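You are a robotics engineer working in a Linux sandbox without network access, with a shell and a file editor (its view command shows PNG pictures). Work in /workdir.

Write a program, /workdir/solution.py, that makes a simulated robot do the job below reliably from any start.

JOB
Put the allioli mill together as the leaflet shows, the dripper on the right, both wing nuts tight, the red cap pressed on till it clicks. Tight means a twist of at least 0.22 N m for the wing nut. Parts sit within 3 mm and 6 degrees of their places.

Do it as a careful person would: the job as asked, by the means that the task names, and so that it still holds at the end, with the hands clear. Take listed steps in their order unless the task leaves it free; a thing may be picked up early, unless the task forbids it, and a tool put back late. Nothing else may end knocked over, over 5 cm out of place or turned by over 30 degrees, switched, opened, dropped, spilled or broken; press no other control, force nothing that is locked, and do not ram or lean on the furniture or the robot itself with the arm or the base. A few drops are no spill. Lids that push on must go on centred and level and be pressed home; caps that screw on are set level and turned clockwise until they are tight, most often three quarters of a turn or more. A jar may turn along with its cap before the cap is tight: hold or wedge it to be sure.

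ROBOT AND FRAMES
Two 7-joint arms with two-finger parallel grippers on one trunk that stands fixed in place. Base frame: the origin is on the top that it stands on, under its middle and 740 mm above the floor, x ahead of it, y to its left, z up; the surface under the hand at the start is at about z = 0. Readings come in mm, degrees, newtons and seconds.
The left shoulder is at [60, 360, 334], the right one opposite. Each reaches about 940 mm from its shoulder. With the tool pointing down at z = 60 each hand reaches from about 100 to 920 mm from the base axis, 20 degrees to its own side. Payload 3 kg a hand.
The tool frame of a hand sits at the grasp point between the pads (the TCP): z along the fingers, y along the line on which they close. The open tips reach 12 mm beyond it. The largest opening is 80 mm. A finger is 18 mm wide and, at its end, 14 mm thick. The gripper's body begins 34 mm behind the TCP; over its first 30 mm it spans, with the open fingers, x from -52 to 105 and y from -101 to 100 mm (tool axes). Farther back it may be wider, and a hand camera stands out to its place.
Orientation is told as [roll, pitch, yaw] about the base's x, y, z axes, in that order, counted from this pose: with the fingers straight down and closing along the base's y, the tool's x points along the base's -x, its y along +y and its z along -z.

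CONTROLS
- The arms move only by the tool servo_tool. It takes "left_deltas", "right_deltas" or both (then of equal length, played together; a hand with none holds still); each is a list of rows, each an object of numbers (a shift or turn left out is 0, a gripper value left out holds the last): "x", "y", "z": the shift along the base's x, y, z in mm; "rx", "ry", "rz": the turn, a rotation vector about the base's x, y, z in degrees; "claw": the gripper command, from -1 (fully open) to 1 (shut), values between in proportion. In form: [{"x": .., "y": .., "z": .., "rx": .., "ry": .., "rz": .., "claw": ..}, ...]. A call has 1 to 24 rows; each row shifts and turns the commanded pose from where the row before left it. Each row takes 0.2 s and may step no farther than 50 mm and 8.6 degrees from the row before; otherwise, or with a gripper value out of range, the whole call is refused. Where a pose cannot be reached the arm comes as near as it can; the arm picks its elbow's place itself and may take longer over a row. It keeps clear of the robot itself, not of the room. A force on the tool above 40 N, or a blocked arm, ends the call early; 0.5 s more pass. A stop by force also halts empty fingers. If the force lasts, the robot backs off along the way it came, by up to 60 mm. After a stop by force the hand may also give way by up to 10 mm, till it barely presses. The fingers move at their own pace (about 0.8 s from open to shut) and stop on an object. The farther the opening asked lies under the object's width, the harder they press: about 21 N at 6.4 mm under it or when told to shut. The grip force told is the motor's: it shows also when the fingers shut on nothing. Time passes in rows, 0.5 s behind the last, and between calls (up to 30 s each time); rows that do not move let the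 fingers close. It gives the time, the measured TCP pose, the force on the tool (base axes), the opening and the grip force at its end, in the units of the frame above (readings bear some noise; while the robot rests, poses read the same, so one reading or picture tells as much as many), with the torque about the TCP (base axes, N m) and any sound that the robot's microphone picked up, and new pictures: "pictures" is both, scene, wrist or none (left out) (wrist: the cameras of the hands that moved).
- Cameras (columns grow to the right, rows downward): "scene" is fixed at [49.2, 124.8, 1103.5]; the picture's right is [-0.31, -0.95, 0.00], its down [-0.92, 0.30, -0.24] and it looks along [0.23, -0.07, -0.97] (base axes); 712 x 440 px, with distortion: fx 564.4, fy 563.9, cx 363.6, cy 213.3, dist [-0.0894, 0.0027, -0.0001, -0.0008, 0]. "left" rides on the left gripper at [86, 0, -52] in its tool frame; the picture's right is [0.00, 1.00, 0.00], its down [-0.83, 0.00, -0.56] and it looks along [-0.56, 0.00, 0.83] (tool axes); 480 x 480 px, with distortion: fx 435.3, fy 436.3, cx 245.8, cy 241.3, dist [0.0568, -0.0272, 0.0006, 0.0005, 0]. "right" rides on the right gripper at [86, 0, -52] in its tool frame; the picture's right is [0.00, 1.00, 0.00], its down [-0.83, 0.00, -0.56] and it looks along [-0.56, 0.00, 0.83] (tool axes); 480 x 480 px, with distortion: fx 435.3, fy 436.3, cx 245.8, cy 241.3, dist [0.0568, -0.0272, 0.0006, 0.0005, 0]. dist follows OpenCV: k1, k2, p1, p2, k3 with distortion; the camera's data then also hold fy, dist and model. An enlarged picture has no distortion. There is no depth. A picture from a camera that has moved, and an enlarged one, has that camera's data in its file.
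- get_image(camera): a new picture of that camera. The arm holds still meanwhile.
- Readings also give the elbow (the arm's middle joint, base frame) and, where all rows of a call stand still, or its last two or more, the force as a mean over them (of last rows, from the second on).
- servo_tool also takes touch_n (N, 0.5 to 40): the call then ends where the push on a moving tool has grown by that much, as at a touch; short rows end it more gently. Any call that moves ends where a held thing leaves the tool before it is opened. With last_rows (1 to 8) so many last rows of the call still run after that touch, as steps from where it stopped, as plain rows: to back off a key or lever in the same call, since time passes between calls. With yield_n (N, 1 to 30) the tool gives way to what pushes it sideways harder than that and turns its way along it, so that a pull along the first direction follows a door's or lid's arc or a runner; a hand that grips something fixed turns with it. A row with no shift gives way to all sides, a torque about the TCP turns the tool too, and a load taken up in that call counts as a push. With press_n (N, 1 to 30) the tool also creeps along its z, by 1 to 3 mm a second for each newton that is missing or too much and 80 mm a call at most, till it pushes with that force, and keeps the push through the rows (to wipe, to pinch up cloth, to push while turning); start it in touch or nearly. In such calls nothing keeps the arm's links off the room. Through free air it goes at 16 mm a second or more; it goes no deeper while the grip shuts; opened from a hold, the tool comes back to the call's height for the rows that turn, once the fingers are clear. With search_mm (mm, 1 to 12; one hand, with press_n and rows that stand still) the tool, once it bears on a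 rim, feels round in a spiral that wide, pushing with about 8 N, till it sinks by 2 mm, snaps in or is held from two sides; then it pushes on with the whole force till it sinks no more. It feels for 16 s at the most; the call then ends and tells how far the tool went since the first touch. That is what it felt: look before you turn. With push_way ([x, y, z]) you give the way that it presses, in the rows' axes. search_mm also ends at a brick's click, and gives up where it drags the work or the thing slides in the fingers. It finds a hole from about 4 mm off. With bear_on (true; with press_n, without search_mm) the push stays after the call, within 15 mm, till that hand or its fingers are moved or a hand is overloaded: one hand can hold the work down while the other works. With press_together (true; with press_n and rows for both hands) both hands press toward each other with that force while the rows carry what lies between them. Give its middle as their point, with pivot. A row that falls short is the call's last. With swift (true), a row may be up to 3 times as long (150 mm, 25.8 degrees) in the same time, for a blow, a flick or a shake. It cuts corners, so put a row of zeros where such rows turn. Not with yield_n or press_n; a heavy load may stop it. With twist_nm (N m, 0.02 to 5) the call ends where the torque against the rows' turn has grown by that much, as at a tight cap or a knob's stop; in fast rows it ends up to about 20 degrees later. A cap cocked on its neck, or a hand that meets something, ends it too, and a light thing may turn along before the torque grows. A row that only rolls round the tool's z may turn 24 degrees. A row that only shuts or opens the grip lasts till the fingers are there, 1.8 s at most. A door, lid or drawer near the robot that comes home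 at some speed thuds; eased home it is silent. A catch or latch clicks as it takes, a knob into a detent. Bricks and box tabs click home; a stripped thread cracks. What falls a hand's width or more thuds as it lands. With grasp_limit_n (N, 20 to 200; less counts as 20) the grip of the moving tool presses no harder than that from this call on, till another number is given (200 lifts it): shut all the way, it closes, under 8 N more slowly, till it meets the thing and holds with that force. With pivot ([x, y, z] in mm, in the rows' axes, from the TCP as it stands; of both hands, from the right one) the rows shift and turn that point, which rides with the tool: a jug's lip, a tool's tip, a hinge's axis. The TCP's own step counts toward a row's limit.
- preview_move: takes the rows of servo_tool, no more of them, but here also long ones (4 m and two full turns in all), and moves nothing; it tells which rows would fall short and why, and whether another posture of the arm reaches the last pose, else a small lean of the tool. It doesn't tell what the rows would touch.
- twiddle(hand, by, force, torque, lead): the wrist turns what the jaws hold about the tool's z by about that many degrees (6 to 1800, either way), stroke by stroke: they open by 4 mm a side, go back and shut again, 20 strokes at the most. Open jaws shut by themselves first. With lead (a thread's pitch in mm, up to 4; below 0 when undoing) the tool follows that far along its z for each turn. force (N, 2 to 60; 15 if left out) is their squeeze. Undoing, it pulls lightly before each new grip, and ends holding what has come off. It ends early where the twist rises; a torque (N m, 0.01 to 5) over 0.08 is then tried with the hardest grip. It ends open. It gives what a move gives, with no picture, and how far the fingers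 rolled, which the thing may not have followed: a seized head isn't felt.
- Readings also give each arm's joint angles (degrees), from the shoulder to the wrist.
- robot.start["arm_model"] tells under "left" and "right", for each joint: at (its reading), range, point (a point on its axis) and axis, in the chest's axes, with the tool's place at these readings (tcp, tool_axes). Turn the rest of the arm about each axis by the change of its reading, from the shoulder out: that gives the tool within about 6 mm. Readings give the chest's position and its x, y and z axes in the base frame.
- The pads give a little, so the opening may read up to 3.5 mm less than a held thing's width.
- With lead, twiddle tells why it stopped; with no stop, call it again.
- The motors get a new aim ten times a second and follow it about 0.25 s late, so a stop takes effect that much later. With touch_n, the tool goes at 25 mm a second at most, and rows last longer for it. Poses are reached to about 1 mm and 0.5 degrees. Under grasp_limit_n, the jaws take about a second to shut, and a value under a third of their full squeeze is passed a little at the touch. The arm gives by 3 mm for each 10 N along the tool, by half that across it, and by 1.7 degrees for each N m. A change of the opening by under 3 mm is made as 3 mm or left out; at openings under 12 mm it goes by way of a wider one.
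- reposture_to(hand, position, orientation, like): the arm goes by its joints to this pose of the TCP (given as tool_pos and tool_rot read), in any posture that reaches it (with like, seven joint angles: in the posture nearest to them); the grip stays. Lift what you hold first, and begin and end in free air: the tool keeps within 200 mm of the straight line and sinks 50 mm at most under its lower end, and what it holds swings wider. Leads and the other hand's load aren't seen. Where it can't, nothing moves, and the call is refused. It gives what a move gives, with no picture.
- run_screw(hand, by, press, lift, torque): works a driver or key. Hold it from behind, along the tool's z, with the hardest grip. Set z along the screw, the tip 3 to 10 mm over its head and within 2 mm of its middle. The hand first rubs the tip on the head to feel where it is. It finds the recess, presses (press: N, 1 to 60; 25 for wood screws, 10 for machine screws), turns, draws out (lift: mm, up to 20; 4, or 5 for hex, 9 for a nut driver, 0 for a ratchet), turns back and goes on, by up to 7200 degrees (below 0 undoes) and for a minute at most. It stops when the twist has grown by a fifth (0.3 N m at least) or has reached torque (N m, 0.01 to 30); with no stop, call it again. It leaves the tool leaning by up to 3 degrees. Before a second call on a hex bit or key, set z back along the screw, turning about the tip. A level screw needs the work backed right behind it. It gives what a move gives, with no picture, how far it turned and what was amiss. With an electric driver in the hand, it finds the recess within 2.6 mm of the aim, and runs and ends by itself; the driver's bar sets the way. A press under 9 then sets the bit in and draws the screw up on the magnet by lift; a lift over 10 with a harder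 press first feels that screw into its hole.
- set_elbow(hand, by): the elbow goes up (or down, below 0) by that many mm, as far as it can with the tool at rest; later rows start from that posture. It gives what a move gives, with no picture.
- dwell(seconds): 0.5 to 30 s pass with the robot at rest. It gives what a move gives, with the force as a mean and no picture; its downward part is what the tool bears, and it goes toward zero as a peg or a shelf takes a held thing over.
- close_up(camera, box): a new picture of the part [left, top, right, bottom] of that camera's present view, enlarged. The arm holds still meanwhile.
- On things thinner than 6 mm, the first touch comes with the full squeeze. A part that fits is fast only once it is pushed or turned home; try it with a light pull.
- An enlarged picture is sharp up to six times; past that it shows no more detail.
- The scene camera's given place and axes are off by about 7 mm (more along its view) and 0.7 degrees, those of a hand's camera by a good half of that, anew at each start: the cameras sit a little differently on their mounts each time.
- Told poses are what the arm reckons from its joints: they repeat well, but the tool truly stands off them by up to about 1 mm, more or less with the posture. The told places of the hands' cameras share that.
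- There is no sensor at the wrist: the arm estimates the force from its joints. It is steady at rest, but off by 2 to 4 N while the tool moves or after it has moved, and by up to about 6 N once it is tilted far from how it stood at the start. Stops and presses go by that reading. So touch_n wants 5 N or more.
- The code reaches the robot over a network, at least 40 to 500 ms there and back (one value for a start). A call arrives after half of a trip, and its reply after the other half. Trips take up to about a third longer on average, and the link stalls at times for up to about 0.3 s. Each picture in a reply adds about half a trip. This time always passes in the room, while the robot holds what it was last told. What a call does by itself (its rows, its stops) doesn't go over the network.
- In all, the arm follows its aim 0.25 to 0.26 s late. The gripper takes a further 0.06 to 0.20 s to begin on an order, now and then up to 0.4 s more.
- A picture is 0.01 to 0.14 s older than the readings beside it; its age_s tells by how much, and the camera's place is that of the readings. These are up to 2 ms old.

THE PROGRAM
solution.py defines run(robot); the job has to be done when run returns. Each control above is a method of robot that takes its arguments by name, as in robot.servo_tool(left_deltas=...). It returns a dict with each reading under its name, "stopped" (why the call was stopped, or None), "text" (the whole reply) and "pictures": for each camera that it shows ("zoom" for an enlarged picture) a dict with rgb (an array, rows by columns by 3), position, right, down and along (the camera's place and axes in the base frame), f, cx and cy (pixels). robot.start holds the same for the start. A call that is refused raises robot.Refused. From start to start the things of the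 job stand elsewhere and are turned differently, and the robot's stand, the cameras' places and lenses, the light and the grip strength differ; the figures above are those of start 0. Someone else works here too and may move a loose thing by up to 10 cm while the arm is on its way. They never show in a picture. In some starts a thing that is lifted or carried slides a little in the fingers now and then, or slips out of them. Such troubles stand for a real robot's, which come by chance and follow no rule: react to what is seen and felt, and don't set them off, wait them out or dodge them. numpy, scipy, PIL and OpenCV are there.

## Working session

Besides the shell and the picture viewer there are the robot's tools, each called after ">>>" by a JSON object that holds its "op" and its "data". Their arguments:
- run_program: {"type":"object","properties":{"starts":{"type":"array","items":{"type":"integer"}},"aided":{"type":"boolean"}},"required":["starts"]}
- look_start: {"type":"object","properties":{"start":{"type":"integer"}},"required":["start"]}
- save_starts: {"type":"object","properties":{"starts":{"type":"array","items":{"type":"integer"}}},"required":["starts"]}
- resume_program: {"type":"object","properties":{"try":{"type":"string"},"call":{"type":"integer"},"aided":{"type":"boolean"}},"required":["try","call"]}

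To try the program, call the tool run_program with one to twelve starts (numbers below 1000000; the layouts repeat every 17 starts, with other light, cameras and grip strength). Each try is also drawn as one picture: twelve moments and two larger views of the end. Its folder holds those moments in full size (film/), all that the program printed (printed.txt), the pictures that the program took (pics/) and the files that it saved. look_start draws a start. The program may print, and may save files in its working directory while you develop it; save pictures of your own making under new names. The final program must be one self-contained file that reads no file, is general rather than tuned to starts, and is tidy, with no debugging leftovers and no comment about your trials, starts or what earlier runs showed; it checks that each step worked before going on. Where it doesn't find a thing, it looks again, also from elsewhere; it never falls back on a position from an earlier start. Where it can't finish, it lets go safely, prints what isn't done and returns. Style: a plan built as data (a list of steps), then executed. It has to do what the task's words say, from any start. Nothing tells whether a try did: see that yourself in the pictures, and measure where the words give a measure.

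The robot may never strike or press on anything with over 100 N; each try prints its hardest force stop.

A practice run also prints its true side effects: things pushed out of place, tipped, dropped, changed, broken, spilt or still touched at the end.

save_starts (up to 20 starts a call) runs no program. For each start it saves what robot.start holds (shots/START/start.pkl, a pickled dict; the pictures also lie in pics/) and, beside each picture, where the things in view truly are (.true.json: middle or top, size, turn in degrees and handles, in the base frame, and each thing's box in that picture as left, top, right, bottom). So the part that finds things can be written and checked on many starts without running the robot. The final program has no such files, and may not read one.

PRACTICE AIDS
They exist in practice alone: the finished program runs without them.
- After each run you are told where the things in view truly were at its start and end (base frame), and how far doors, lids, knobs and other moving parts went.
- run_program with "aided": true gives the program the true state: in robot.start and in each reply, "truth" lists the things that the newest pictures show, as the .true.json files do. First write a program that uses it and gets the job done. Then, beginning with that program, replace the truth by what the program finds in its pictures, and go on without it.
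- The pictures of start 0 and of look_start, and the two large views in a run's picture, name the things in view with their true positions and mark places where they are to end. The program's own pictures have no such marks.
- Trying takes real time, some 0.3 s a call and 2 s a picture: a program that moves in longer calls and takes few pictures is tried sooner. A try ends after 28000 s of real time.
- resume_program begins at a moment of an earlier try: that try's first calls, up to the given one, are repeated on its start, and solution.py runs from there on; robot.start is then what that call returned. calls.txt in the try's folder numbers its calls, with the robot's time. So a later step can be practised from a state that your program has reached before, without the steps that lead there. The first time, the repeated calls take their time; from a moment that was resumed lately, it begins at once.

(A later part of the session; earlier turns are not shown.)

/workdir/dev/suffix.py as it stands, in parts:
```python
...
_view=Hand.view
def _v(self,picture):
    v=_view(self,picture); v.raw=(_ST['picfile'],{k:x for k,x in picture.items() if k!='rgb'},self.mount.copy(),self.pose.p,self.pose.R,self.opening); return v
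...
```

>>> {"op": "run_program", "data": {"starts": [127,128,129,130], "aided": true}}

```text
start 127: the program ran to its end; ended at 70 s after 49 calls; force stops 0; side effects: am mortar is still touched; picture: runs/031_start127/film.png
truly, at the start (base frame, mm): small yellow mortar middle [320.0, 205.0, 31.0], turned -103.0 degrees; splash ring middle [245.0, 347.0, 13.0], turned -91.0 degrees; mill bridge middle [435.0, 234.0, 21.0], turned -91.0 degrees; amber oil dripper middle [417.0, -241.0, 47.0], turned -95.0 degrees; dripper lid middle [330.0, -176.0, 12.0], turned -108.0 degrees; beater middle [410.0, -325.0, 97.0], turned -95.0 degrees; green crank middle [280.0, -377.0, 20.0], turned -99.0 degrees; wing nut middle [255.0, -190.0, 11.0], turned -77.0 degrees; wing nut middle [421.0, -157.0, 11.0], turned -54.0 degrees; red hub cap middle [284.0, -267.0, 9.0], turned -109.0 degrees; allioli mill leaflet middle [612.0, 41.0, 133.0], turned -94.0 degrees; bridge rest middle [435.0, 234.0, 7.0], turned -91.0 degrees; beater holder middle [413.0, -285.0, 49.0], turned -95.0 degrees
truly, at the end (base frame, mm): small yellow mortar middle [301.0, -1.0, 71.0], turned -117.0 degrees; splash ring middle [245.0, 347.0, 13.0], turned -91.0 degrees; mill bridge middle [435.0, 234.0, 21.0], turned -91.0 degrees; amber oil dripper middle [417.0, -241.0, 47.0], turned -95.0 degrees; dripper lid middle [330.0, -176.0, 12.0], turned -108.0 degrees; beater middle [410.0, -325.0, 97.0], turned -95.0 degrees; green crank middle [280.0, -377.0, 20.0], turned -99.0 degrees; wing nut middle [255.0, -190.0, 11.0], turned -77.0 degrees; wing nut middle [421.0, -157.0, 11.0], turned -54.0 degrees; red hub cap middle [284.0, -267.0, 9.0], turned -109.0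 degrees; allioli mill leaflet middle [612.0, 41.0, 133.0], turned -94.0 degrees; beater holder middle [413.0, -285.0, 49.0], turned -95.0 degrees
             ~~~~~~~~~~~~~~~~~^^^^^^^^^^^^^^^^^^^^^^^^^^^^^^^^^^^^^^^^^^^^^^^^^^^^^^^^^
  File "solution.py", line 889, in look_closely
    return self.view(self.robot.close_up(camera=self.name, box=box)['pictures']['zoom'], view.table)
           ~~~~~~~~~^^^^^^^^^^^^^^^^^^^^^^^^^^^^^^^^^^^^^^^^^^^^^^^^^^^^^^^^^^^^^^^^^^^^^^^^^^^^^^^^
TypeError: _v() takes 2 positional arguments but 3 were given

start 128: the program ran to its end; ended at 75 s after 50 calls; force stops 0; side effects: am mortar is still touched; picture: runs/031_start128/film.png
truly, at the start (base frame, mm): mill bridge middle [515.0, 276.0, 21.0], turned -57.0 degrees; amber oil dripper middle [402.0, -226.0, 47.0], turned -88.0 degrees; dripper lid middle [314.0, -263.0, 12.0], turned -92.0 degrees; beater middle [405.0, -311.0, 97.0], turned -88.0 degrees; green crank middle [315.0, -346.0, 20.0], turned -138.0 degrees; wing nut middle [237.0, -179.0, 11.0], turned -76.0 degrees; red hub cap middle [242.0, -339.0, 9.0], turned -80.0 degrees; bridge rest middle [515.0, 276.0, 7.0], turned -57.0 degrees; allioli mill leaflet middle [585.0, -91.0, 133.0], turned -82.0 degrees; beater holder middle [404.0, -271.0, 49.0], turned -88.0 degrees
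truly, at the end (base frame, mm): small yellow mortar middle [301.0, -1.0, 69.0], turned -101.0 degrees; amber oil dripper middle [402.0, -226.0, 47.0], turned -88.0 degrees; dripper lid middle [314.0, -263.0, 12.0], turned -92.0 degrees; beater middle [405.0, -311.0, 97.0], turned -88.0 degrees; green crank middle [315.0, -346.0, 20.0], turned -138.0 degrees; wing nut middle [237.0, -179.0, 11.0], turned -76.0 degrees; red hub cap middle [242.0, -339.0, 9.0], turned -80.0 degrees; allioli mill leaflet middle [585.0, -91.0, 133.0], turned -82.0 degrees; beater holder middle [404.0, -271.0, 49.0], turned -88.0 degrees
             ~~~~~~~~~~~~~~~~~^^^^^^^^^^^^^^^^^^^^^^^^^^^^^^^^^^^^^^^^^^^^^^^^^^^^^^^^^
  File "solution.py", line 889, in look_closely
    return self.view(self.robot.close_up(camera=self.name, box=box)['pictures']['zoom'], view.table)
           ~~~~~~~~~^^^^^^^^^^^^^^^^^^^^^^^^^^^^^^^^^^^^^^^^^^^^^^^^^^^^^^^^^^^^^^^^^^^^^^^^^^^^^^^^
TypeError: _v() takes 2 positional arguments but 3 were given

start 129: the program ran to its end; ended at 74 s after 47 calls; force stops 0; side effects: am mortar is still touched; picture: runs/031_start129/film.png
truly, at the start (base frame, mm): small yellow mortar middle [241.0, 202.0, 31.0], turned -93.0 degrees; splash ring middle [381.0, 306.0, 13.0], turned -86.0 degrees; mill bridge middle [502.0, 280.0, 21.0], turned -81.0 degrees; amber oil dripper middle [411.0, -278.0, 47.0], turned -95.0 degrees; dripper lid middle [211.0, -174.0, 12.0], turned -89.0 degrees; beater middle [403.0, -363.0, 97.0], turned -95.0 degrees; green crank middle [195.0, -255.0, 20.0], turned -125.0 degrees; wing nut middle [139.0, -119.0, 11.0], turned -116.0 degrees; wing nut middle [287.0, -205.0, 11.0], turned -95.0 degrees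; red hub cap middle [339.0, -193.0, 9.0], turned -127.0 degrees; beater holder middle [407.0, -323.0, 49.0], turned -95.0 degrees; bridge rest middle [502.0, 280.0, 7.0], turned -81.0 degrees; allioli mill leaflet middle [590.0, -54.0, 133.0], turned -88.0 degrees
truly, at the end (base frame, mm): small yellow mortar middle [303.0, 3.0, 68.0], turned -110.0 degrees; amber oil dripper middle [411.0, -278.0, 47.0], turned -95.0 degrees; dripper lid middle [211.0, -174.0, 12.0], turned -89.0 degrees; beater middle [403.0, -363.0, 97.0], turned -95.0 degrees; green crank middle [195.0, -255.0, 20.0], turned -125.0 degrees; wing nut middle [139.0, -119.0, 11.0], turned -116.0 degrees; wing nut middle [287.0, -205.0, 11.0], turned -95.0 degrees; red hub cap middle [339.0, -193.0, 9.0], turned -127.0 degrees; allioli mill leaflet middle [590.0, -54.0, 133.0], turned -88.0 degrees; beater holder middle [407.0, -323.0, 49.0], turned -95.0 degrees
             ~~~~~~~~~~~~~~~~~^^^^^^^^^^^^^^^^^^^^^^^^^^^^^^^^^^^^^^^^^^^^^^^^^^^^^^^^^
  File "solution.py", line 889, in look_closely
    return self.view(self.robot.close_up(camera=self.name, box=box)['pictures']['zoom'], view.table)
           ~~~~~~~~~^^^^^^^^^^^^^^^^^^^^^^^^^^^^^^^^^^^^^^^^^^^^^^^^^^^^^^^^^^^^^^^^^^^^^^^^^^^^^^^^
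TypeError: _v() takes 2 positional arguments but 3 were given

start 130: the program ran to its end; ended at 74 s after 47 calls; force stops 0; side effects: am mortar is still touched; picture: runs/031_start130/film.png
truly, at the start (base frame, mm): small yellow mortar middle [298.0, 315.0, 31.0], turned -102.0 degrees; splash ring middle [211.0, 457.0, 13.0], turned -76.0 degrees; mill bridge middle [423.0, 352.0, 21.0], turned -84.0 degrees; amber oil dripper middle [411.0, -117.0, 47.0], turned -61.0 degrees; dripper lid middle [324.0, -187.0, 12.0], turned -104.0 degrees; beater middle [453.0, -192.0, 97.0], turned -61.0 degrees; green crank middle [185.0, -200.0, 20.0], turned -98.0 degrees; wing nut middle [140.0, 35.0, 11.0], turned -122.0 degrees; wing nut middle [254.0, -82.0, 11.0], turned -70.0 degrees; red hub cap middle [265.0, -167.0, 9.0], turned -121.0 degrees; allioli mill leaflet middle [599.0, 171.0, 133.0], turned -84.0 degrees; bridge rest middle [423.0, 352.0, 7.0], turned -84.0 degrees; beater holder middle [433.0, -157.0, 49.0], turned -61.0 degrees
truly, at the end (base frame, mm): small yellow mortar middle [303.0, 100.0, 69.0], turned -148.0 degrees; splash ring middle [211.0, 457.0, 13.0], turned -76.0 degrees; mill bridge middle [423.0, 352.0, 21.0], turned -84.0 degrees; amber oil dripper middle [411.0, -117.0, 47.0], turned -61.0 degrees; dripper lid middle [324.0, -187.0, 12.0], turned -104.0 degrees; beater middle [453.0, -192.0, 97.0], turned -61.0 degrees; green crank middle [185.0, -200.0, 20.0], turned -98.0 degrees; wing nut middle [140.0, 35.0, 11.0], turned -122.0 degrees; wing nut middle [254.0, -82.0, 11.0], turned -70.0 degrees; red hub cap middle [265.0, -167.0, 9.0], turned -121.0 degrees; allioli mill leaflet middle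 [599.0, 171.0, 133.0], turned -84.0 degrees; bridge rest middle [423.0, 352.0, 7.0], turned -84.0 degrees; beater holder middle [433.0, -157.0, 49.0], turned -61.0 degrees
             ~~~~~~~~~~~~~~~~~^^^^^^^^^^^^^^^^^^^^^^^^^^^^^^^^^^^^^^^^^^^^^^^^^^^^^^^^^
  File "solution.py", line 889, in look_closely
    return self.view(self.robot.close_up(camera=self.name, box=box)['pictures']['zoom'], view.table)
           ~~~~~~~~~^^^^^^^^^^^^^^^^^^^^^^^^^^^^^^^^^^^^^^^^^^^^^^^^^^^^^^^^^^^^^^^^^^^^^^^^^^^^^^^^
TypeError: _v() takes 2 positional arguments but 3 were given
```

```bash
cd /workdir && cat dev/suffix.py && cat dev/drops.py && cat dev/build.sh && wc -l src/*.py
```

```text
# ======== dev only
import pickle as _pk, time as _tm, os as _os, traceback as _tb
_LOG=open('log.txt','w'); _N=[0]; _ST={'t':0,'truth':None,'call':0,'pic':0}
def _log(*a):
    _LOG.write('[%3d %5.0f] '%(_ST['call'],_ST['t'])+' '.join(str(x) for x in a)+'\n'); _LOG.flush()
_print=print
def print(*a):
    _log('>>',*a)
    if not str(a[0]).startswith(' '): _print(str(a[0])[:130])
def _r(v,n=1): return np.round(np.asarray(v,float),n).tolist()
_fit=fit; _QUIET=[0]
def _overlay(view,shape,pose,blockers,sunk,name):
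    im=cv2.resize(view.rgb.astype(np.uint8),None,fx=1.5,fy=1.5,interpolation=cv2.INTER_CUBIC)
    s=Sight(view,shape,lambda c:view.camera.inverse()@pose,blockers,sunk); _,px,_=s.trace(None)
    for u in px: cv2.circle(im,tuple(np.round(((u+0.5)*1.5-0.5)*4).astype(int)),3,(255,0,255),-1,cv2.LINE_AA,2)
    cv2.imwrite(name,im[::-1,::-1,::-1],[1,88])
def _name(shape):
    return next((k for k,v in globals().items() if (isinstance(v,Kind) and v.shape is shape) or v is shape),'x')
def fit(views, shape, pose, spread, blockers=(), sunk=-1.0, about=None):
    m=_fit(views,shape,pose,spread,blockers,sunk,about)
    if not _QUIET[0]:
        _N[0]+=1; nm=_name(shape); ab=about or pose
        _overlay(views[-1],shape,m.pose,blockers,sunk,'f%03d_%s.jpg'%(_N[0],nm))
        _pk.dump(dict(views=[v.raw for v in views],shape=nm,pose=(pose.p,pose.R),spread=spread,blockers=[(_name(s),p.p,p.R) for s,p in blockers],sunk=sunk,about=about and (about.p,about.R),truth=_ST['truth']),open('f%03d.pkl'%_N[0],'wb'))
        _log('  fit f%03d'%_N[0],nm,'p',_r(m.pose.p),'yaw %.1f tilt %.1f'%(m.pose.yaw,m.pose.tilt),'d',_r(ab.R.T@(m.pose.p-pose.p)),_r(ab.R.T@turn_vector(m.pose.R@pose.R.T)),'sup %.2f n %d'%(m.support,m.seen))
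    return m
_align=align
def align(sights,spread):
    c=_align(sights,spread)
    if len(spread)>6:
        _N[0]+=1; _pk.dump(dict(views=[s.view.raw for s in sights],base=[(p.p,p.R) for p in [sights[0].view.told@sights[0].placing(np.zeros(len(spread)))]][0],change=c),open('c%03d.pkl'%_N[0],'wb'))
        _log('  calib support',_r([s.support(c)[0] for s in sights],2))
    return c
_seek=seek
def seek(views,kind,*a,**k):
    _QUIET[0]+=1; t=_tm.time(); ms=_seek(views,kind,*a,**k); _QUIET[0]-=1
    if not _QUIET[0]: _log('  seek',kind.name,[(_r(m.pose.p),round(m.pose.yaw),round(m.support,2)) for m in ms],'%.1fs'%(_tm.time()-t)); return ms
_view=Hand.view
def _v(self,picture):
    v=_view(self,picture); v.raw=(_ST['picfile'],{k:x for k,x in picture.items() if k!='rgb'},self.mount.copy(),self.pose.p,self.pose.R,self.opening); return v
Hand.view=_v
class _Spy:
    def __init__(s,r): s.r=r; s.start=r.start; s.Refused=r.Refused
    def __getattr__(s,n):
        def f(**k):
            rep=getattr(s.r,n)(**k); _ST['call']+=1
            if rep.get('truth'): _ST['truth']=rep['truth']
            if 't' in rep: _ST['t']=rep['t']
            for c,p in (rep.get('pictures') or {}).items():
                _ST['pic']+=1; _ST['picfile']='p%03d.png'%_ST['pic']; cv2.imwrite(_ST['picfile'],np.asarray(p['rgb'])[...,::-1])
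            h=k.get('hand') or ('left' if 'left_deltas' in k else 'right')
            extra=[l for l in rep['text'].split('\n') if not re.match(r'(t:|head pan|left_|right_|chest|left joints|right joints|taken)',l)]
            opts={a:b for a,b in k.items() if 'deltas' not in a and a not in('position','orientation','like','push_way')}
            if n=='preview_move':
                if 'fall short' in rep['text']: _log('   preview',h,rep['text'][:170].replace('\n',' '))
            elif h+'_tool_pos' in rep and 'camera' not in k:
                _log('   ',n[:5],h[0],len(k.get(h+'_deltas',[])),opts or '',rep[h+'_tool_pos'],rep[h+'_tool_rot'],'F',rep[h+'_ft_force'],'Mz',rep[h+'_moment'][2],'op',rep[h+'_opening'],[round(x) for x in rep[h+'_joint angles']] if len(k.get(h+'_deltas',[0]*9))>8 else '','STOP' if rep['stopped'] else '',' | '.join(extra)[:400].replace('stopped: stopped in','').replace('the force on the tool changed by as much as was asked; the commanded pose now lies on the row\'s line, as far along as the tool got','touch'))
            return rep
        return f
def _wrap(cls,name,show):
    g=getattr(cls,name)
    def f(self,*a,**k):
        t=_tm.time(); r=g(self,*a,**k); _log(' '+name,show(self,r,*a),'%.1fs'%(_tm.time()-t)); return r
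    setattr(cls,name,f)
_wrap(Fitter,'calibrate',lambda s,r,h:(h.name,_r(h.mount,2),_r(h.mill.p,2),round(h.mill.yaw,2)))
_wrap(Fitter,'approach',lambda s,g,*a:(g.thing.kind.name,g.hand.name,g.thing.kind.lying and g.thing.kind.lying[2:],'pinch',g.thing.kind.pinches.index(g.pinch),'yaw',round(hand_yaw(g.tool)),'lean',g.lean,'open',g.opening,'room %.1f strain %.2f'%(s.room.hand_room(g.hand,g.tool,g.opening,[g.thing]+s.room.all(BRIDGE_REST)),strain(g.hand,g.tool))))
def _P(p): return p and (p.p.tolist(),p.R.tolist())
_KN={id(v):k for k,v in list(globals().items()) if isinstance(v,Kind)}
def _dump(F,name):
    st=dict(call=_ST['call'],things=[(_KN[id(part_of(t.kind))],_P(t.pose),{k:v for k,v in vars(t).items() if k not in('kind','pose') and isinstance(v,(bool,int,float))}) for t in F.room.things],fitted={k:F.room.things.index(t) for k,t in F.fitted.items()},base=F.room.things.index(F.base),
        hands={n:dict(mount=h.mount.tolist(),home=_P(h.home),berth=_P(h.berth),mill=_P(h.mill),aim=_P(h.aim)) for n,h in F.hands.items()})
    open('state_%s.txt'%name.replace(' ','_'),'w').write(repr(st))
def _restore(F,st):
    F.room.things=[]
    for k,p,d in st['things']: vars(F.room.add(globals()[k],Pose(*p))).update(d)
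    F.room.all(MAST) or F.room.add(MAST,Pose())
    F.base=F.room.things[st['base']]; F.fitted={k:F.room.things[i] for k,i in st['fitted'].items()}
    for n,d in st['hands'].items():
        h=F.hands[n]; h.mount=np.array(d['mount']); h.home,h.mill,h.aim,h.berth=[Pose(*d[k]) for k in('home','mill','aim','berth')]; h.grasp=Grasp(None,h,NUT.pinches[0])
    _ST['call']=st['call']
_perform=Fitter.perform
def _pf(self,action,step):
    _log('>>',step.name); _dump(self,step.name); r=_perform(self,action,step)
    w={'splash ring':'ring','left wing nut':'nut','right wing nut':'nut','left nut tight':'nut','right nut tight':'nut','red cap':'cap','dripper':'oil dripper'}.get(step.name,step.name)
    if _ST['truth']: _log('  TRUE',[(t['centre'][:2],t['foot_top_z'][0],t['yaw'],t['tilt']) for t in _ST['truth'] if t['name'].endswith(w)])
    return r
Fitter.perform=_pf
_run=run
def run(robot):
    try: _run(_Spy(robot))
    except Exception: _log(_tb.format_exc()); _print(_tb.format_exc()[-400:])
_recover=Fitter.recover
def _rc(self):
    _log('  RECOVER; last text:',[h.reply['stopped'] for h in self.hands.values() if h.reply['stopped']]); _recover(self)
    if _ST['truth']: _log('  TRUTH',[(t['name'][-6:],t['centre'],t['yaw'],t['tilt']) for t in _ST['truth'] if t['tilt']>3])
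Fitter.recover=_rc
_identify=Fitter.identify
def _idf(self,thing,view):
    t=_tm.time(); _QUIET[0]+=1; r=_identify(self,thing,view); _QUIET[0]-=1; _N[0]+=1; k=part_of(thing.kind)
    w={'splash ring':'ring','dripper':'oil dripper'}.get(k.name,k.name.split()[-1])
    tr=[(x['centre'],x['foot_top_z'][0],x['yaw'],x['tilt']) for x in _ST['truth'] or [] if x['name'].endswith(w)]
    _pk.dump(dict(view=view.raw,table=view.table,part=_KN[id(k)],seat=_P(thing.seat),truth=tr,things=[(_KN[id(part_of(x.kind))],_P(x.pose)) for x in self.room.things if x is not thing and not x.lost]),open('i%03d.pkl'%_N[0],'wb'))
    if r: _overlay(view,r[0].shape,r[1].pose,(),-1,'i%03d.jpg'%_N[0])
    _log('  identify i%03d'%_N[0],k.name,r and (r[0].lying and r[0].lying[2:],_r(r[1].pose.p),round(r[1].pose.yaw),round(r[1].pose.tilt),round(float(r[1].support),2)),'%.0fs'%(_tm.time()-t),'true',tr); return r
Fitter.identify=_idf
# drop test: opens the fingers at a random point of the carry
_DROP={'wing nut':1,'dripper lid':1,'crank':1,'red cap':1}
_SKIP_TIGHT=True
_RNG=np.random.default_rng()
_carry=Fitter.carry
def _dc(self,hand,pose,above):
    nm=hand.load.kind.name
    if _DROP.get(nm,0)>0:
        tool=pose@hand.grip.inverse(); route=self.room.route(hand,tool.raised(above),then=[tool])
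        if route:
            _DROP[nm]-=1
            way=hand.way(route,30.0,8.0); k=int(_RNG.integers(min(3,len(way)-1),len(way)))
            rows=rows_through(way[:k+1]); rows[-1]['claw']=claw_row(min(80,hand.opening+25))['claw']
            hand.play(rows,way[k]); hand.open_to(min(80,hand.opening+25)); hand.play([{'z':0.0}]*5,hand.aim)
            _log('  DROPPED',nm,'at',_r(hand.pose.p)); raise Trouble('test drop')
    return _carry(self,hand,pose,above)
Fitter.carry=_dc
if _SKIP_TIGHT: PLAN=[s for s in PLAN if type(s) is not Tighten]
#!/bin/bash
# build.sh [final | extra.py]
cd /workdir
if [ "$1" = final ]; then cat src/*.py > solution.py; else cat src/*.py dev/suffix.py $1 > solution.py; fi
python -c "import ast;ast.parse(open('solution.py').read());exec(open('solution.py').read().replace(\"open('log.txt','w')\",\"open('/tmp/log.txt','w')\"))"
   97 src/10_geometry.py
  147 src/20_solids.py
  213 src/30_parts.py
  297 src/40_vision.py
  149 src/50_arm.py
  214 src/60_room.py
  565 src/70_skills.py
   42 src/80_plan.py
 1724 total
```

```bash
cd /workdir && python - <<'E'
s=open('dev/suffix.py').read()
s=s.replace("def _v(self,picture):\n    v=_view(self,picture);","def _v(self,picture,table=None):\n    v=_view(self,picture,table);")
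open('dev/suffix.py','w').write(s)
E
cat src/10_geometry.py src/20_solids.py src/30_parts.py
```

```text
import heapq
import re
from collections import namedtuple
from itertools import islice, product

import cv2
import numpy as np
from scipy.spatial.transform import Rotation

UP = np.array([0.0, 0.0, 1.0])
TOOL_DOWN = np.diag([-1.0, 1.0, -1.0])


# ---------------------------------------------------------------- geometry

def turn(vector_deg):
    """Rotation matrix of a rotation vector in degrees."""
    return cv2.Rodrigues(np.radians(np.asarray(vector_deg, float)))[0]


def turn_vector(matrix):
    return Rotation.from_matrix(matrix).as_rotvec(degrees=True)


def wrap(angle, period=360.0):
    return (angle + period / 2) % period - period / 2


def unit(vectors):
    return vectors / np.maximum(np.linalg.norm(vectors, axis=-1, keepdims=True), 1e-9)


def heading(vector):
    return float(np.degrees(np.arctan2(vector[1], vector[0])))


def direction(angle):
    return np.array([np.cos(np.radians(angle)), np.sin(np.radians(angle)), 0.0])


def tool_axes(yaw, lean=0.0):
    """Tool pointing down, turned by yaw, its body leant ahead about the closing line."""
    return turn([0, 0, yaw]) @ turn([0, lean, 0]) @ TOOL_DOWN


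class Pose:
    """A rigid place: a point p and axes R."""

    def __init__(self, p=(0, 0, 0), R=None):
        self.p = np.array(p, float)
        self.R = np.eye(3) if R is None else np.array(R, float)

    @staticmethod
    def upright(x, y, z, yaw=0.0):
        return Pose([x, y, z], turn([0, 0, yaw]))

    def __matmul__(self, other):
        return Pose(self.p + self.R @ other.p, self.R @ other.R)

    def __call__(self, points):
        return np.asarray(points, float) @ self.R.T + self.p

    def local(self, points):
        return (np.asarray(points, float) - self.p) @ self.R

    def inverse(self):
        return Pose(-self.R.T @ self.p, self.R.T)

    def shifted(self, shift):
        return Pose(self.p + shift, self.R)

    def raised(self, height):
        return self.shifted(height * UP)

    def nudged(self, change):
        """Shifted and turned in its own axes by (x, y, z, rx, ry, rz)."""
        return self @ Pose(change[:3], turn(change[3:]))

    def spun(self, angle):
        """Turned about its own z."""
        return self.nudged([0, 0, 0, 0, 0, angle])

    def towards(self, other, share):
        swing = turn(share * turn_vector(other.R @ self.R.T))
        return Pose(self.p + share * (other.p - self.p), swing @ self.R)

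    def gap(self, other):
        """Distance in mm and angle in degrees to another pose."""
        return np.linalg.norm(other.p - self.p), np.linalg.norm(turn_vector(other.R @ self.R.T))

    @property
    def yaw(self):
        return heading(self.R[:, 0])

    @property
    def tilt(self):
        return float(np.degrees(np.arccos(np.clip(self.R[2, 2], -1, 1))))


# ------------------------------------------------------------------ solids

SKIN = 0.25


class Outline:
    """A flat polygon, drawn finely, that tells which points lie well inside it."""
    SCALE = 10

    def __init__(self, corners):
        corners = np.asarray(corners, float)
        self.origin = corners.min(0) - 1
        size = ((corners.max(0) + 1 - self.origin) * self.SCALE).astype(int)
        mask = np.zeros((size[1] + 1, size[0] + 1), np.uint8)
        cv2.fillPoly(mask, [np.round((corners - self.origin) * self.SCALE).astype(np.int32)], 1)
        self.mask = cv2.erode(mask, np.ones((7, 7), np.uint8)).astype(bool)

    def holds(self, u, v):
        col = np.clip((u - self.origin[0]) * self.SCALE, 0, self.mask.shape[1] - 1).astype(int)
        row = np.clip((v - self.origin[1]) * self.SCALE, 0, self.mask.shape[0] - 1).astype(int)
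        return self.mask[row, col]


def along_line(start, end, count):
    share = (np.arange(count)[:, None] + 0.5) / count
    return start + share * (end - start), np.tile(unit(end - start), (count, 1))


def along_circle(centre, radius, count):
    angle = np.arange(count) * 2 * np.pi / count
    out = np.stack([np.cos(angle), np.sin(angle), 0 * angle], 1)
    return centre + radius * out, np.cross(UP, out)


class Lathe:
    """A solid turned about an upright axis. Its profile lists (radius, height, marks):
    'c' marks a circle that shows as an edge, 'o' one that shows only where it is the outline,
    and 's' a side, up to the next point, whose outline shows."""

    def __init__(self, profile, at=(0, 0), pitch=2.0):
        self.profile = np.array([point[:2] for point in profile], float)
        self.marks = [point[2] for point in profile]
        self.centre = np.array([at[0], at[1], 0.0])
        self.pitch = pitch
        self.outline = Outline([(r if r > 0 else -1, z) for r, z in self.profile])

    def holds(self, points):
        radius = np.hypot(points[..., 0] - self.centre[0], points[..., 1] - self.centre[1])
        return self.outline.holds(radius, points[..., 2])

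    def edges(self, eye):
        eye = eye - self.centre
        sides = np.roll(self.profile, -1, 0) - self.profile
        for index, ((r, z), (dr, dz), marks) in enumerate(zip(self.profile, sides, self.marks)):
            if 'c' in marks or 'o' in marks:
                points, tangents = along_circle(z * UP, r, 4 * max(5, round(1.5 * r / self.pitch)))
                outward = points[:, :2] @ eye[:2] / r - r
                facing = [outward * side[1] > (eye[2] - z) * side[0] for side in (sides[index - 1], sides[index])]
                shown = (facing[0] != facing[1]) | ('c' in marks)
                yield self.centre + points[shown], tangents[shown]
            if 's' in marks:
                cosine = (r + (eye[2] - z) * dr / dz) / max(np.hypot(*eye[:2]), 1e-6)
                for side in (-1, 1) if abs(cosine) < 0.98 else ():
                    out = direction(heading(eye) + side * np.degrees(np.arccos(cosine)))
                    start = self.centre + r * out + z * UP
                    yield along_line(start, start + dr * out + dz * UP, max(2, round(abs(dz) / self.pitch)))


class Slab:
    """A polygon in two axes, drawn out from low to high along the third, with round holes (u, v, radius)."""

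    def __init__(self, corners, low, high, axes=(0, 1, 2), holes=(), pitch=2.0):
        self.corners, self.low, self.high = np.array(corners, float), low, high
        self.axes, self.holes, self.pitch = axes, holes, pitch
        self.outline = Outline(corners)

    def holds(self, points):
        u, v, w = (points[..., axis] for axis in self.axes)
        inside = self.outline.holds(u, v) & (w > self.low + SKIN) & (w < self.high - SKIN)
        for hole_u, hole_v, radius in self.holes:
            inside &= np.hypot(u - hole_u, v - hole_v) > radius + SKIN
        return inside

    def point(self, corner, w):
        point = np.zeros(3)
        point[list(self.axes)] = corner[0], corner[1], w
        return point

    def edges(self, eye):
        for first, second in zip(self.corners, np.roll(self.corners, -1, 0)):
            for ends in (((first, self.low), (second, self.low)), ((first, self.high), (second, self.high)),
                         ((first, self.low), (first, self.high))):
                start, end = self.point(*ends[0]), self.point(*ends[1])
                yield along_line(start, end, max(2, round(np.linalg.norm(end - start) / self.pitch)))
        for u, v, radius in self.holes:
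            yield along_circle(self.point((u, v), self.high), radius, 4 * max(6, round(radius)))


def block(xs, ys, zs, **options):
    return Slab([(xs[0], ys[0]), (xs[1], ys[0]), (xs[1], ys[1]), (xs[0], ys[1])], *zs, **options)


class Tipped:
    """A shape at another pose."""

    def __init__(self, shape, pose):
        self.shape, self.pose = shape, pose

    def holds(self, points):
        return self.shape.holds(self.pose.local(points))

    def edges(self, eye):
        points, tangents = self.shape.edges(self.pose.local(eye))
        yield self.pose(points), tangents @ self.pose.R.T


class Shape:
    """Solids fixed together, with their foot at z = 0."""

    def __init__(self, *solids):
        self.solids = solids
        self.points = self.edges(np.array([0.0, 1e4, 0.0]))[0]
        self.low, self.high = self.points.min(0) - 1, self.points.max(0) + 1

    def edges(self, eye):
        pieces = [piece for solid in self.solids for piece in solid.edges(eye)]
        return np.vstack([piece[0] for piece in pieces]), np.vstack([piece[1] for piece in pieces])

    def holds(self, points):
        return np.any([solid.holds(points) for solid in self.solids], axis=0)

    def hides(self, points, eye):
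        """Which of the points this shape hides from the eye (all in its own axes)."""
        rays = unit(eye - points)
        rays = np.where(np.abs(rays) < 1e-6, 1e-6, rays)
        walls = np.stack([(self.low - points) / rays, (self.high - points) / rays])
        enter = np.maximum(walls.min(0).max(1), 0.0)
        leave = np.minimum(walls.max(0).min(1), np.linalg.norm(eye - points, axis=1))
        crossing = np.flatnonzero(leave > enter)
        hidden = np.zeros(len(points), bool)
        if len(crossing):
            count = int(np.clip((leave - enter)[crossing].max() / 0.8, 8, 120))
            steps = enter[crossing, None] + (leave - enter)[crossing, None] * np.linspace(0, 1, count) ** 1.5
            hidden[crossing] = self.holds(points[crossing, None] + steps[..., None] * rays[crossing, None]).any(1)
        return hidden


# ------------------------------------------------------- the mill's parts

def dots(xs, ys, z):
    return np.array([(x, y, z) for x in xs for y in ys], float)


def hoop(radii, z, at=(0, 0)):
    return np.vstack([along_circle(np.array([at[0], at[1], z]), r, max(6, round(r)))[0] for r in radii])


def border(half_x, half_y, z):
    xs, ys = np.linspace(-half_x, half_x, 15), np.linspace(-half_y, half_y, 7)
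    return np.vstack([dots(xs, (-half_y, half_y), z), dots((-half_x, half_x), ys, z)])


LEANS = (0, -35, -20, 15, 30, 42, 55)

Drum = namedtuple('Drum', 'x y radius bottom top')
Crate = namedtuple('Crate', 'middle half slope', defaults=(0.0,))
Pinch = namedtuple('Pinch', 'height floor width margin yaws at rim slant rake leans give',
                   defaults=(None, 0.0, 0.0, 0.0, 0.0, (0,), 4.5))
Pinch.__doc__ = """A way to hold a thing. height: of the grasp point; floor: the lowest that a fingertip may come;
margin: room for each open finger; yaws: of the hand against the thing (None: any); at: along the thing's x;
rim, slant: the radius and the outward slope of a wall that is pinched;
rake: how far a finger may shove it to the hand's middle;
leans: of the hand, at which the thing can be fitted or turned up (at others it can only be moved);
give: how much less than the width the opening may read."""
Falls = namedtuple('Falls', 'waist width attitudes')
Falls.__doc__ = """Where and how wide a fallen part is pinched, and the (tilt, turn about itself) in which it may lie."""
Lying = namedtuple('Lying', 'part pose tilt spin')
Kind = namedtuple('Kind', 'name shape tints bulk period pinches rest sunk guesses count falls lying',
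                  defaults=((), 0.0, -1.0, (0,), 1, None, None))
Kind.__doc__ = """What a sort of thing looks like and how it is held.
tints: (colour, points, weight) seen from above, its main colour first; a weight below zero means 'not this colour'.
bulk: rough solids to keep clear of.  period: the turn after which it looks the same (0: round).
pinches: the ways to hold it, the best first.
rest: the height of its foot before use.  sunk: hidden up to there.  guesses: turns that are easily mistaken."""

BASE_TOP, POST_TOP, BRIDGE_TOP, STUD_TOP = 16.0, 106.0, 120.0, 132.0
POST_X, DRIPPER_X = 85.0, 36.0

BASE = Kind(
    'base',
    Shape(block((-110, 110), (-65, 65), (0, 16), pitch=6),
          Lathe([(37.5, 16, ''), (42, 16, ''), (42, 25, 'c'), (37.5, 25, 'c')], pitch=3),
          *[Lathe([(0, 16, ''), (12.5, 16, ''), (8, 22, 's'), (8, POST_TOP, 'c'), (3, POST_TOP, 's'),
                   (3, STUD_TOP - 2, ''), (2, STUD_TOP, 'c'), (0, STUD_TOP, '')], at=(x, 0), pitch=2.5)
            for x in (-POST_X, POST_X)],
          *[Lathe([(0, 16, ''), (4.2, 16, ''), (4.2, 19.3, 'c'), (0, 19.3, '')], at=(x, y))
            for x in (-97, 97) for y in (-52, 52)]),
    [('brown', dots(np.linspace(-104, 104, 17), (-59, -46, 46, 59), 16), 1), ('yellow', hoop([39], 25), 1),
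     ('brown', border(118, 73, 16), -0.7)],
    [Crate((0, 0, 8), (110, 65, 8)), Drum(0, 0, 42, 0, 25)]
    + [Drum(x, 0, r, 0, top) for x in (-POST_X, POST_X) for r, top in ((8.5, POST_TOP), (3, STUD_TOP))],
    180, sunk=1)

LEAFLET = Kind(
    'leaflet',
    Shape(Slab([(-96.4, 5.4), (55.4, 264), (56.4, 264), (-95.4, 5.4)], -210, 210, axes=(1, 2, 0), pitch=8)),
    [('pale', dots(np.linspace(-203, 203, 30), [-92], 13), 1),
     ('pale', dots(np.linspace(-203, 203, 30), [-76], 40), 0.4),
     ('blue', dots(np.linspace(-203, 203, 30), [-108], 5), 1),
     ('blue', dots((-222, 222), (-92, -80, -68), 13), 0.5)],
    [Crate((0, -14, 131), (212, 153, 9), 60.0), Crate((0, 60, 110), (212, 38, 110))],
    360)

HOLDER = Kind(
    'holder',
    Shape(block((-75, 75), (-35, 35), (0, 11.5), pitch=4),
          Lathe([(18, 11, ''), (25, 11, 's'), (25, 98, 'c'), (18, 98, '')], at=(40, 0)),
          Lathe([(7, 11, ''), (14, 11, 's'), (14, 38, ''), (7, 38, '')], at=(-45, 0))),
    [('brown', dots(np.linspace(-70, 70, 15), (-30, 30), 12), 1), ('brown', hoop([23.5], 98, (40, 0)), 0.5),
     ('brown', border(83, 43, 12), -0.8)],
    [Crate((0, 0, 6), (75, 35, 6)), Drum(40, 0, 25, 0, 98), Drum(-45, 0, 14, 0, 38)],
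    360, sunk=1, guesses=(0, 180))

MORTAR = Kind(
    'mortar',
    Shape(Lathe([(0, 0, ''), (35.4, 0, 'cs'), (35.4, 8.5, 's'), (46, 30, 'os'), (51, 49, 'os'), (51.7, 57, 'os'),
                 (51.1, 62, 'c'), (45.9, 62, 'c'), (44, 48, ''), (38, 30, ''), (26, 13.8, 'c'), (0, 13.8, '')])),
    [('yellow', hoop([40, 48], 62), 1), ('yellow', hoop([58], 62), -0.7)],
    [Drum(0, 0, 36, 0, 12), Drum(0, 0, 46, 12, 30), Drum(0, 0, 52, 30, 62)],
    0, [Pinch(height=53, floor=38, width=6.5, margin=10, rim=47.5, slant=9, leans=LEANS)])

RING = Kind(
    'splash ring',
    Shape(Lathe([(40.4, 0, 'c'), (44, 0, ''), (44.5, 7, ''), (51.1, 7, 'os'), (51.1, 9.7, 'c'), (45.6, 9.7, 's'),
                 (45.6, 26, 'c'), (41.5, 26, 'c')])),
    [('pale', hoop([43.6], 26), 1), ('blue', hoop([8, 18], 0), 0.7), ('pale', hoop([59], 10), -0.5)],
    [Drum(0, 0, 51, 0, 10), Drum(0, 0, 46, 0, 26)],
    0, [Pinch(height=19, floor=11.5, width=4.2, margin=10, rim=43.6, leans=LEANS)])

BRIDGE = Kind(
    'bridge',
    Shape(block((-100, 100), (-26, 26), (0, 14), pitch=3,
                holes=[(0, 0, 17.9), (DRIPPER_X, 0, 7.3), (-POST_X, 0, 3.8), (POST_X, 0, 3.8)])),
    [('wood', np.vstack([dots(np.linspace(-95, 95, 20), (-22, 22), 14), dots((-70, -36, 60), [0], 14)]), 1),
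     ('wood', hoop([6], 14), -0.4), ('wood', border(106, 32, 14), -0.7)],
    [Crate((0, 0, 7), (100, 26, 7))],
    360, [Pinch(height=7, floor=3, width=52, margin=9, yaws=(0,), at=at, leans=(0, -20, 15))
          for at in (-12, -28, 20, -44, 44, -60, -76)],
    rest=14, guesses=(0, 180))

WING = [(7.3, 2.6), (18.7, 11.3), (18.7, 21.8), (12, 21.8), (7.3, 12.1)]
NUT = Kind(
    'wing nut',
    Shape(Lathe([(3.25, 0, ''), (8.5, 0, 'cs'), (8.5, 12, 'c'), (3.25, 12, 'c')], pitch=1),
          *[Slab([(side * x, z) for x, z in WING], -1.6, 1.6, axes=(0, 2, 1), pitch=1.5) for side in (-1, 1)]),
    [('yellow', hoop([6], 12), 1), ('blue', dots((-15, -12, 12, 15), [0], 17), -0.6),
     ('blue', np.vstack([hoop([27], 8), dots((-10, 0, 10), (-16, 16), 8)]), 1)],
    [Drum(0, 0, 8.5, 0, 12), Crate((0, 0, 13), (19, 2, 9))],
    180, [Pinch(height=7, floor=2, width=17, margin=7, yaws=(0, -15, 15, 180, 165, 195), rake=24),
          Pinch(height=7, floor=2, width=17, margin=8, yaws=(-30, 30, 150, 210), rake=23),
          Pinch(height=14, floor=2, width=37.4, margin=7, yaws=(90, -90))], guesses=(0, 60, -60), count=2,
    falls=Falls((0, 0, 14), 37.4, [(90, 72), (90, 90), (90, 108), (125, 90)]))

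BEATER = Kind(
    'beater',
    Shape(Lathe([(0, 0, ''), (4, 0, ''), (4, 71, ''), (17.5, 71, ''), (17.5, 83, ''), (21.5, 83, 'cs'), (21.5, 88, 'c'),
                 (8.95, 88, 'cs'), (8.95, 143, 'c'), (2.8, 143, ''), (2.8, 153, 's'), (2.8, 162, ''), (2, 164, 'c'),
                 (0, 164, '')], pitch=1.5),
          block((-4, 4), (-4, 4), (143, 152), pitch=1)),
    [('wood', dots((-4, 4), (-4, 4), 115), 0.6), ('pale', hoop([14, 19], 88), 1), ('pale', hoop([26], 84), -0.7)],
    [Drum(0, 0, 15.5, 0, 71), Drum(0, 0, 21.5, 71, 88), Drum(0, 0, 9, 88, 143), Drum(0, 0, 5.7, 143, 152),
     Drum(0, 0, 3, 152, 164)],
    180, [Pinch(height=138, floor=120, width=18, margin=10, leans=LEANS)], rest=15, sunk=82, guesses=(0, 30, -30),
    falls=Falls((0, 0, 125), 18, [(80, 0), (103, 0)]))

DRIPPER = Kind(
    'dripper',
    Shape(Lathe([(0, 0, ''), (1.9, 0, 'cs'), (6.7, 11, 's'), (6.7, 22, ''), (10.4, 22, 'cs'), (10.4, 25, 's'),
                 (20, 40, 's'), (20, 62, 'c'), (16.9, 62, 'c'), (16.9, 41, ''), (5, 28, ''), (0, 28, '')],
                pitch=1.5)),
    [('yellow', hoop([13, 18.5], 62), 1), ('yellow', hoop([26], 62), -0.8)],
    [Drum(0, 0, 7, 0, 22), Drum(0, 0, 20, 22, 62)],
    0, [Pinch(height=57, floor=43, width=40, margin=8, leans=LEANS)], rest=16, sunk=24,
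    falls=Falls((0, 0, 51), 40, [(66, 0), (90, 0), (180, 0)]))

LID = Kind(
    'dripper lid',
    Shape(Lathe([(0, 0, ''), (14.9, 0, 'cs'), (16.3, 2, 's'), (16.3, 7, ''), (20, 7, 'cs'), (20, 10, 'c'),
                 (6.5, 10, 'cs'), (6.5, 21.5, 'c'), (5, 23, 'c'), (0, 23, '')], pitch=1.2)),
    [('green', hoop([9, 16], 10), 1), ('green', hoop([26], 10), -0.7)],
    [Drum(0, 0, 20, 0, 10), Drum(0, 0, 6.5, 0, 23)],
    0, [Pinch(height=17, floor=11.5, width=13, margin=8, rake=24)],
    falls=Falls((0, 0, 8.5), 40, [(140, 0), (180, 0)]))

KNOB_X = -49.0
CRANK = Kind(
    'crank',
    Shape(block((-10.9, 10.9), (-10.9, 10.9), (0, 10.2), pitch=1.5),
          block((-4.4, 4.4), (-4.4, 4.4), (10.1, 10.2), pitch=0.7),
          block((-57, -11), (-7, 7), (0, 5), pitch=2),
          Lathe([(0, 5, ''), (6, 5, 's'), (9.5, 12, 's'), (9.5, 36.5, 'c'), (7, 40, 'c'), (0, 40, '')],
                at=(KNOB_X, 0), pitch=1.5)),
    [('green', np.vstack([dots((-8, 8), (-8, 0, 8), 8), dots((-30, -22, -15), (-3, 3), 8)]), 1),
     ('wood', hoop([5], 37, (KNOB_X, 0)), 0.8), ('green', dots((-25, -5, 17), (-17, 17), 8), -0.5)],
    [Crate((0, 0, 5), (11, 11, 5)), Crate((-30, 0, 3), (27, 7, 3)), Drum(KNOB_X, 0, 9.5, 0, 40)],
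    360, [Pinch(height=6, floor=2, width=22, margin=8, yaws=(180,)),
          Pinch(height=28, floor=14, width=19, margin=8, at=KNOB_X, leans=())],
    falls=Falls((KNOB_X, 0, 28), 19, [(90, 90), (90, -90), (153, 0)]))

CAP = Kind(
    'red cap',
    Shape(Lathe([(3.5, 0, 'c'), (9, 0, 'cs'), (9, 14, 'cs'), (6, 17, 'c'), (0, 17, ''), (0, 10, ''), (3.5, 10, '')],
                pitch=1)),
    [('red', hoop([2, 6], 15), 1), ('red', hoop([18], 10), -0.4), ('blue', hoop([20], 8), 0.4)],
    [Drum(0, 0, 9, 0, 17)],
    0, [Pinch(height=9, floor=2, width=18, margin=7, rake=24)],
    falls=Falls((0, 0, 10), 18, [(90, 0), (180, 0)]))

BRIDGE_REST = Kind('bridge rest', None, [], [Crate((0, 0, 7), (66, 30, 7))], 180)
MAST = Kind('camera mast', None, [], [Drum(25, 0, 65, 0, 80), Drum(0, 0, 35, 0, 1000)], 0)
ARM_FOOT = Kind('arm foot', None, [], [Drum(-30, 0, 112, 0, 60), Drum(0, 0, 85, 0, 400)], 0)

# One finger, in the tool's axes, with its pad at y = 0; a little oversize, to mask it in pictures.
FINGER = Shape(Slab([(-1.2, 12.8), (15, 12.8), (15, -9), (28, -27), (28, -40), (9, -40), (9, -14), (-1.2, -11.5)],
                    -11, 11, axes=(1, 2, 0)))


def tipped_bulk(solid, pose):
    """A crate round a solid at that pose."""
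    corners = (np.vstack([hoop([solid.radius], z, solid[:2]) for z in (solid.bottom, solid.top)])
               if isinstance(solid, Drum) else np.array(list(product((-1, 1), repeat=3))) * solid.half + solid.middle)
    low, high = pose(corners).min(0), pose(corners).max(0)
    return Crate((low + high) / 2, (high - low) / 2)


def lying(part, tilt, spin):
    """The kind of thing that a part is while it lies tipped over. It then leans towards x, its waist above the
    origin, and the hand turns it up by leaning from one side to the other."""
    pose = Pose(R=turn([0, tilt, 0]) @ turn([0, 0, spin]))
    pose.p = -pose(part.falls.waist) * (1, 1, 0) - Shape(Tipped(part.shape, pose)).points[:, 2].min() * UP
    shape, waist = Shape(Tipped(part.shape, pose)), pose(part.falls.waist)[2]
    xs, ys, zs = (np.arange(low - 9, high + 9, 1.5) for low, high in zip(shape.low, shape.high))
    grid = np.stack(np.meshgrid(xs, ys, zs, indexing='ij'), -1)
    beside = 1.5 * cv2.distanceTransform((~shape.holds(grid).any(2)).astype(np.uint8), cv2.DIST_L2, 3)
    inner, outer = (grid[band, 0] * (1, 1, 0) + waist * UP for band in (beside == 0, (beside > 4) & (beside < 7)))
    inner, outer = (points[::len(points) // 60 + 1] for points in (inner, outer))
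    colour, length = part.tints[0][0], np.ptp(shape.points[:, 0])
    pinch = Pinch(height=waist, floor=1.5, width=part.falls.width, margin=8, give=20)
    pinches = [pinch._replace(yaws=(180,), leans=(-35, -20)), pinch._replace(yaws=(0,), leans=(55, 42))]
    if length < 35:
        pinches.append(pinch._replace(width=max(length, pinch.width) + 3, leans=()))
    return Kind(part.name, shape, [(colour, inner, 0.5), ('blue', inner, -1), (colour, outer, -0.7)],
                [tipped_bulk(solid, pose) for solid in part.bulk], 360, pinches if tilt > 60 else part.pinches,
                guesses=range(-135, 181, 45), lying=Lying(part, pose, tilt, spin))


def part_of(kind):
    return kind.lying.part if kind.lying else kind
```

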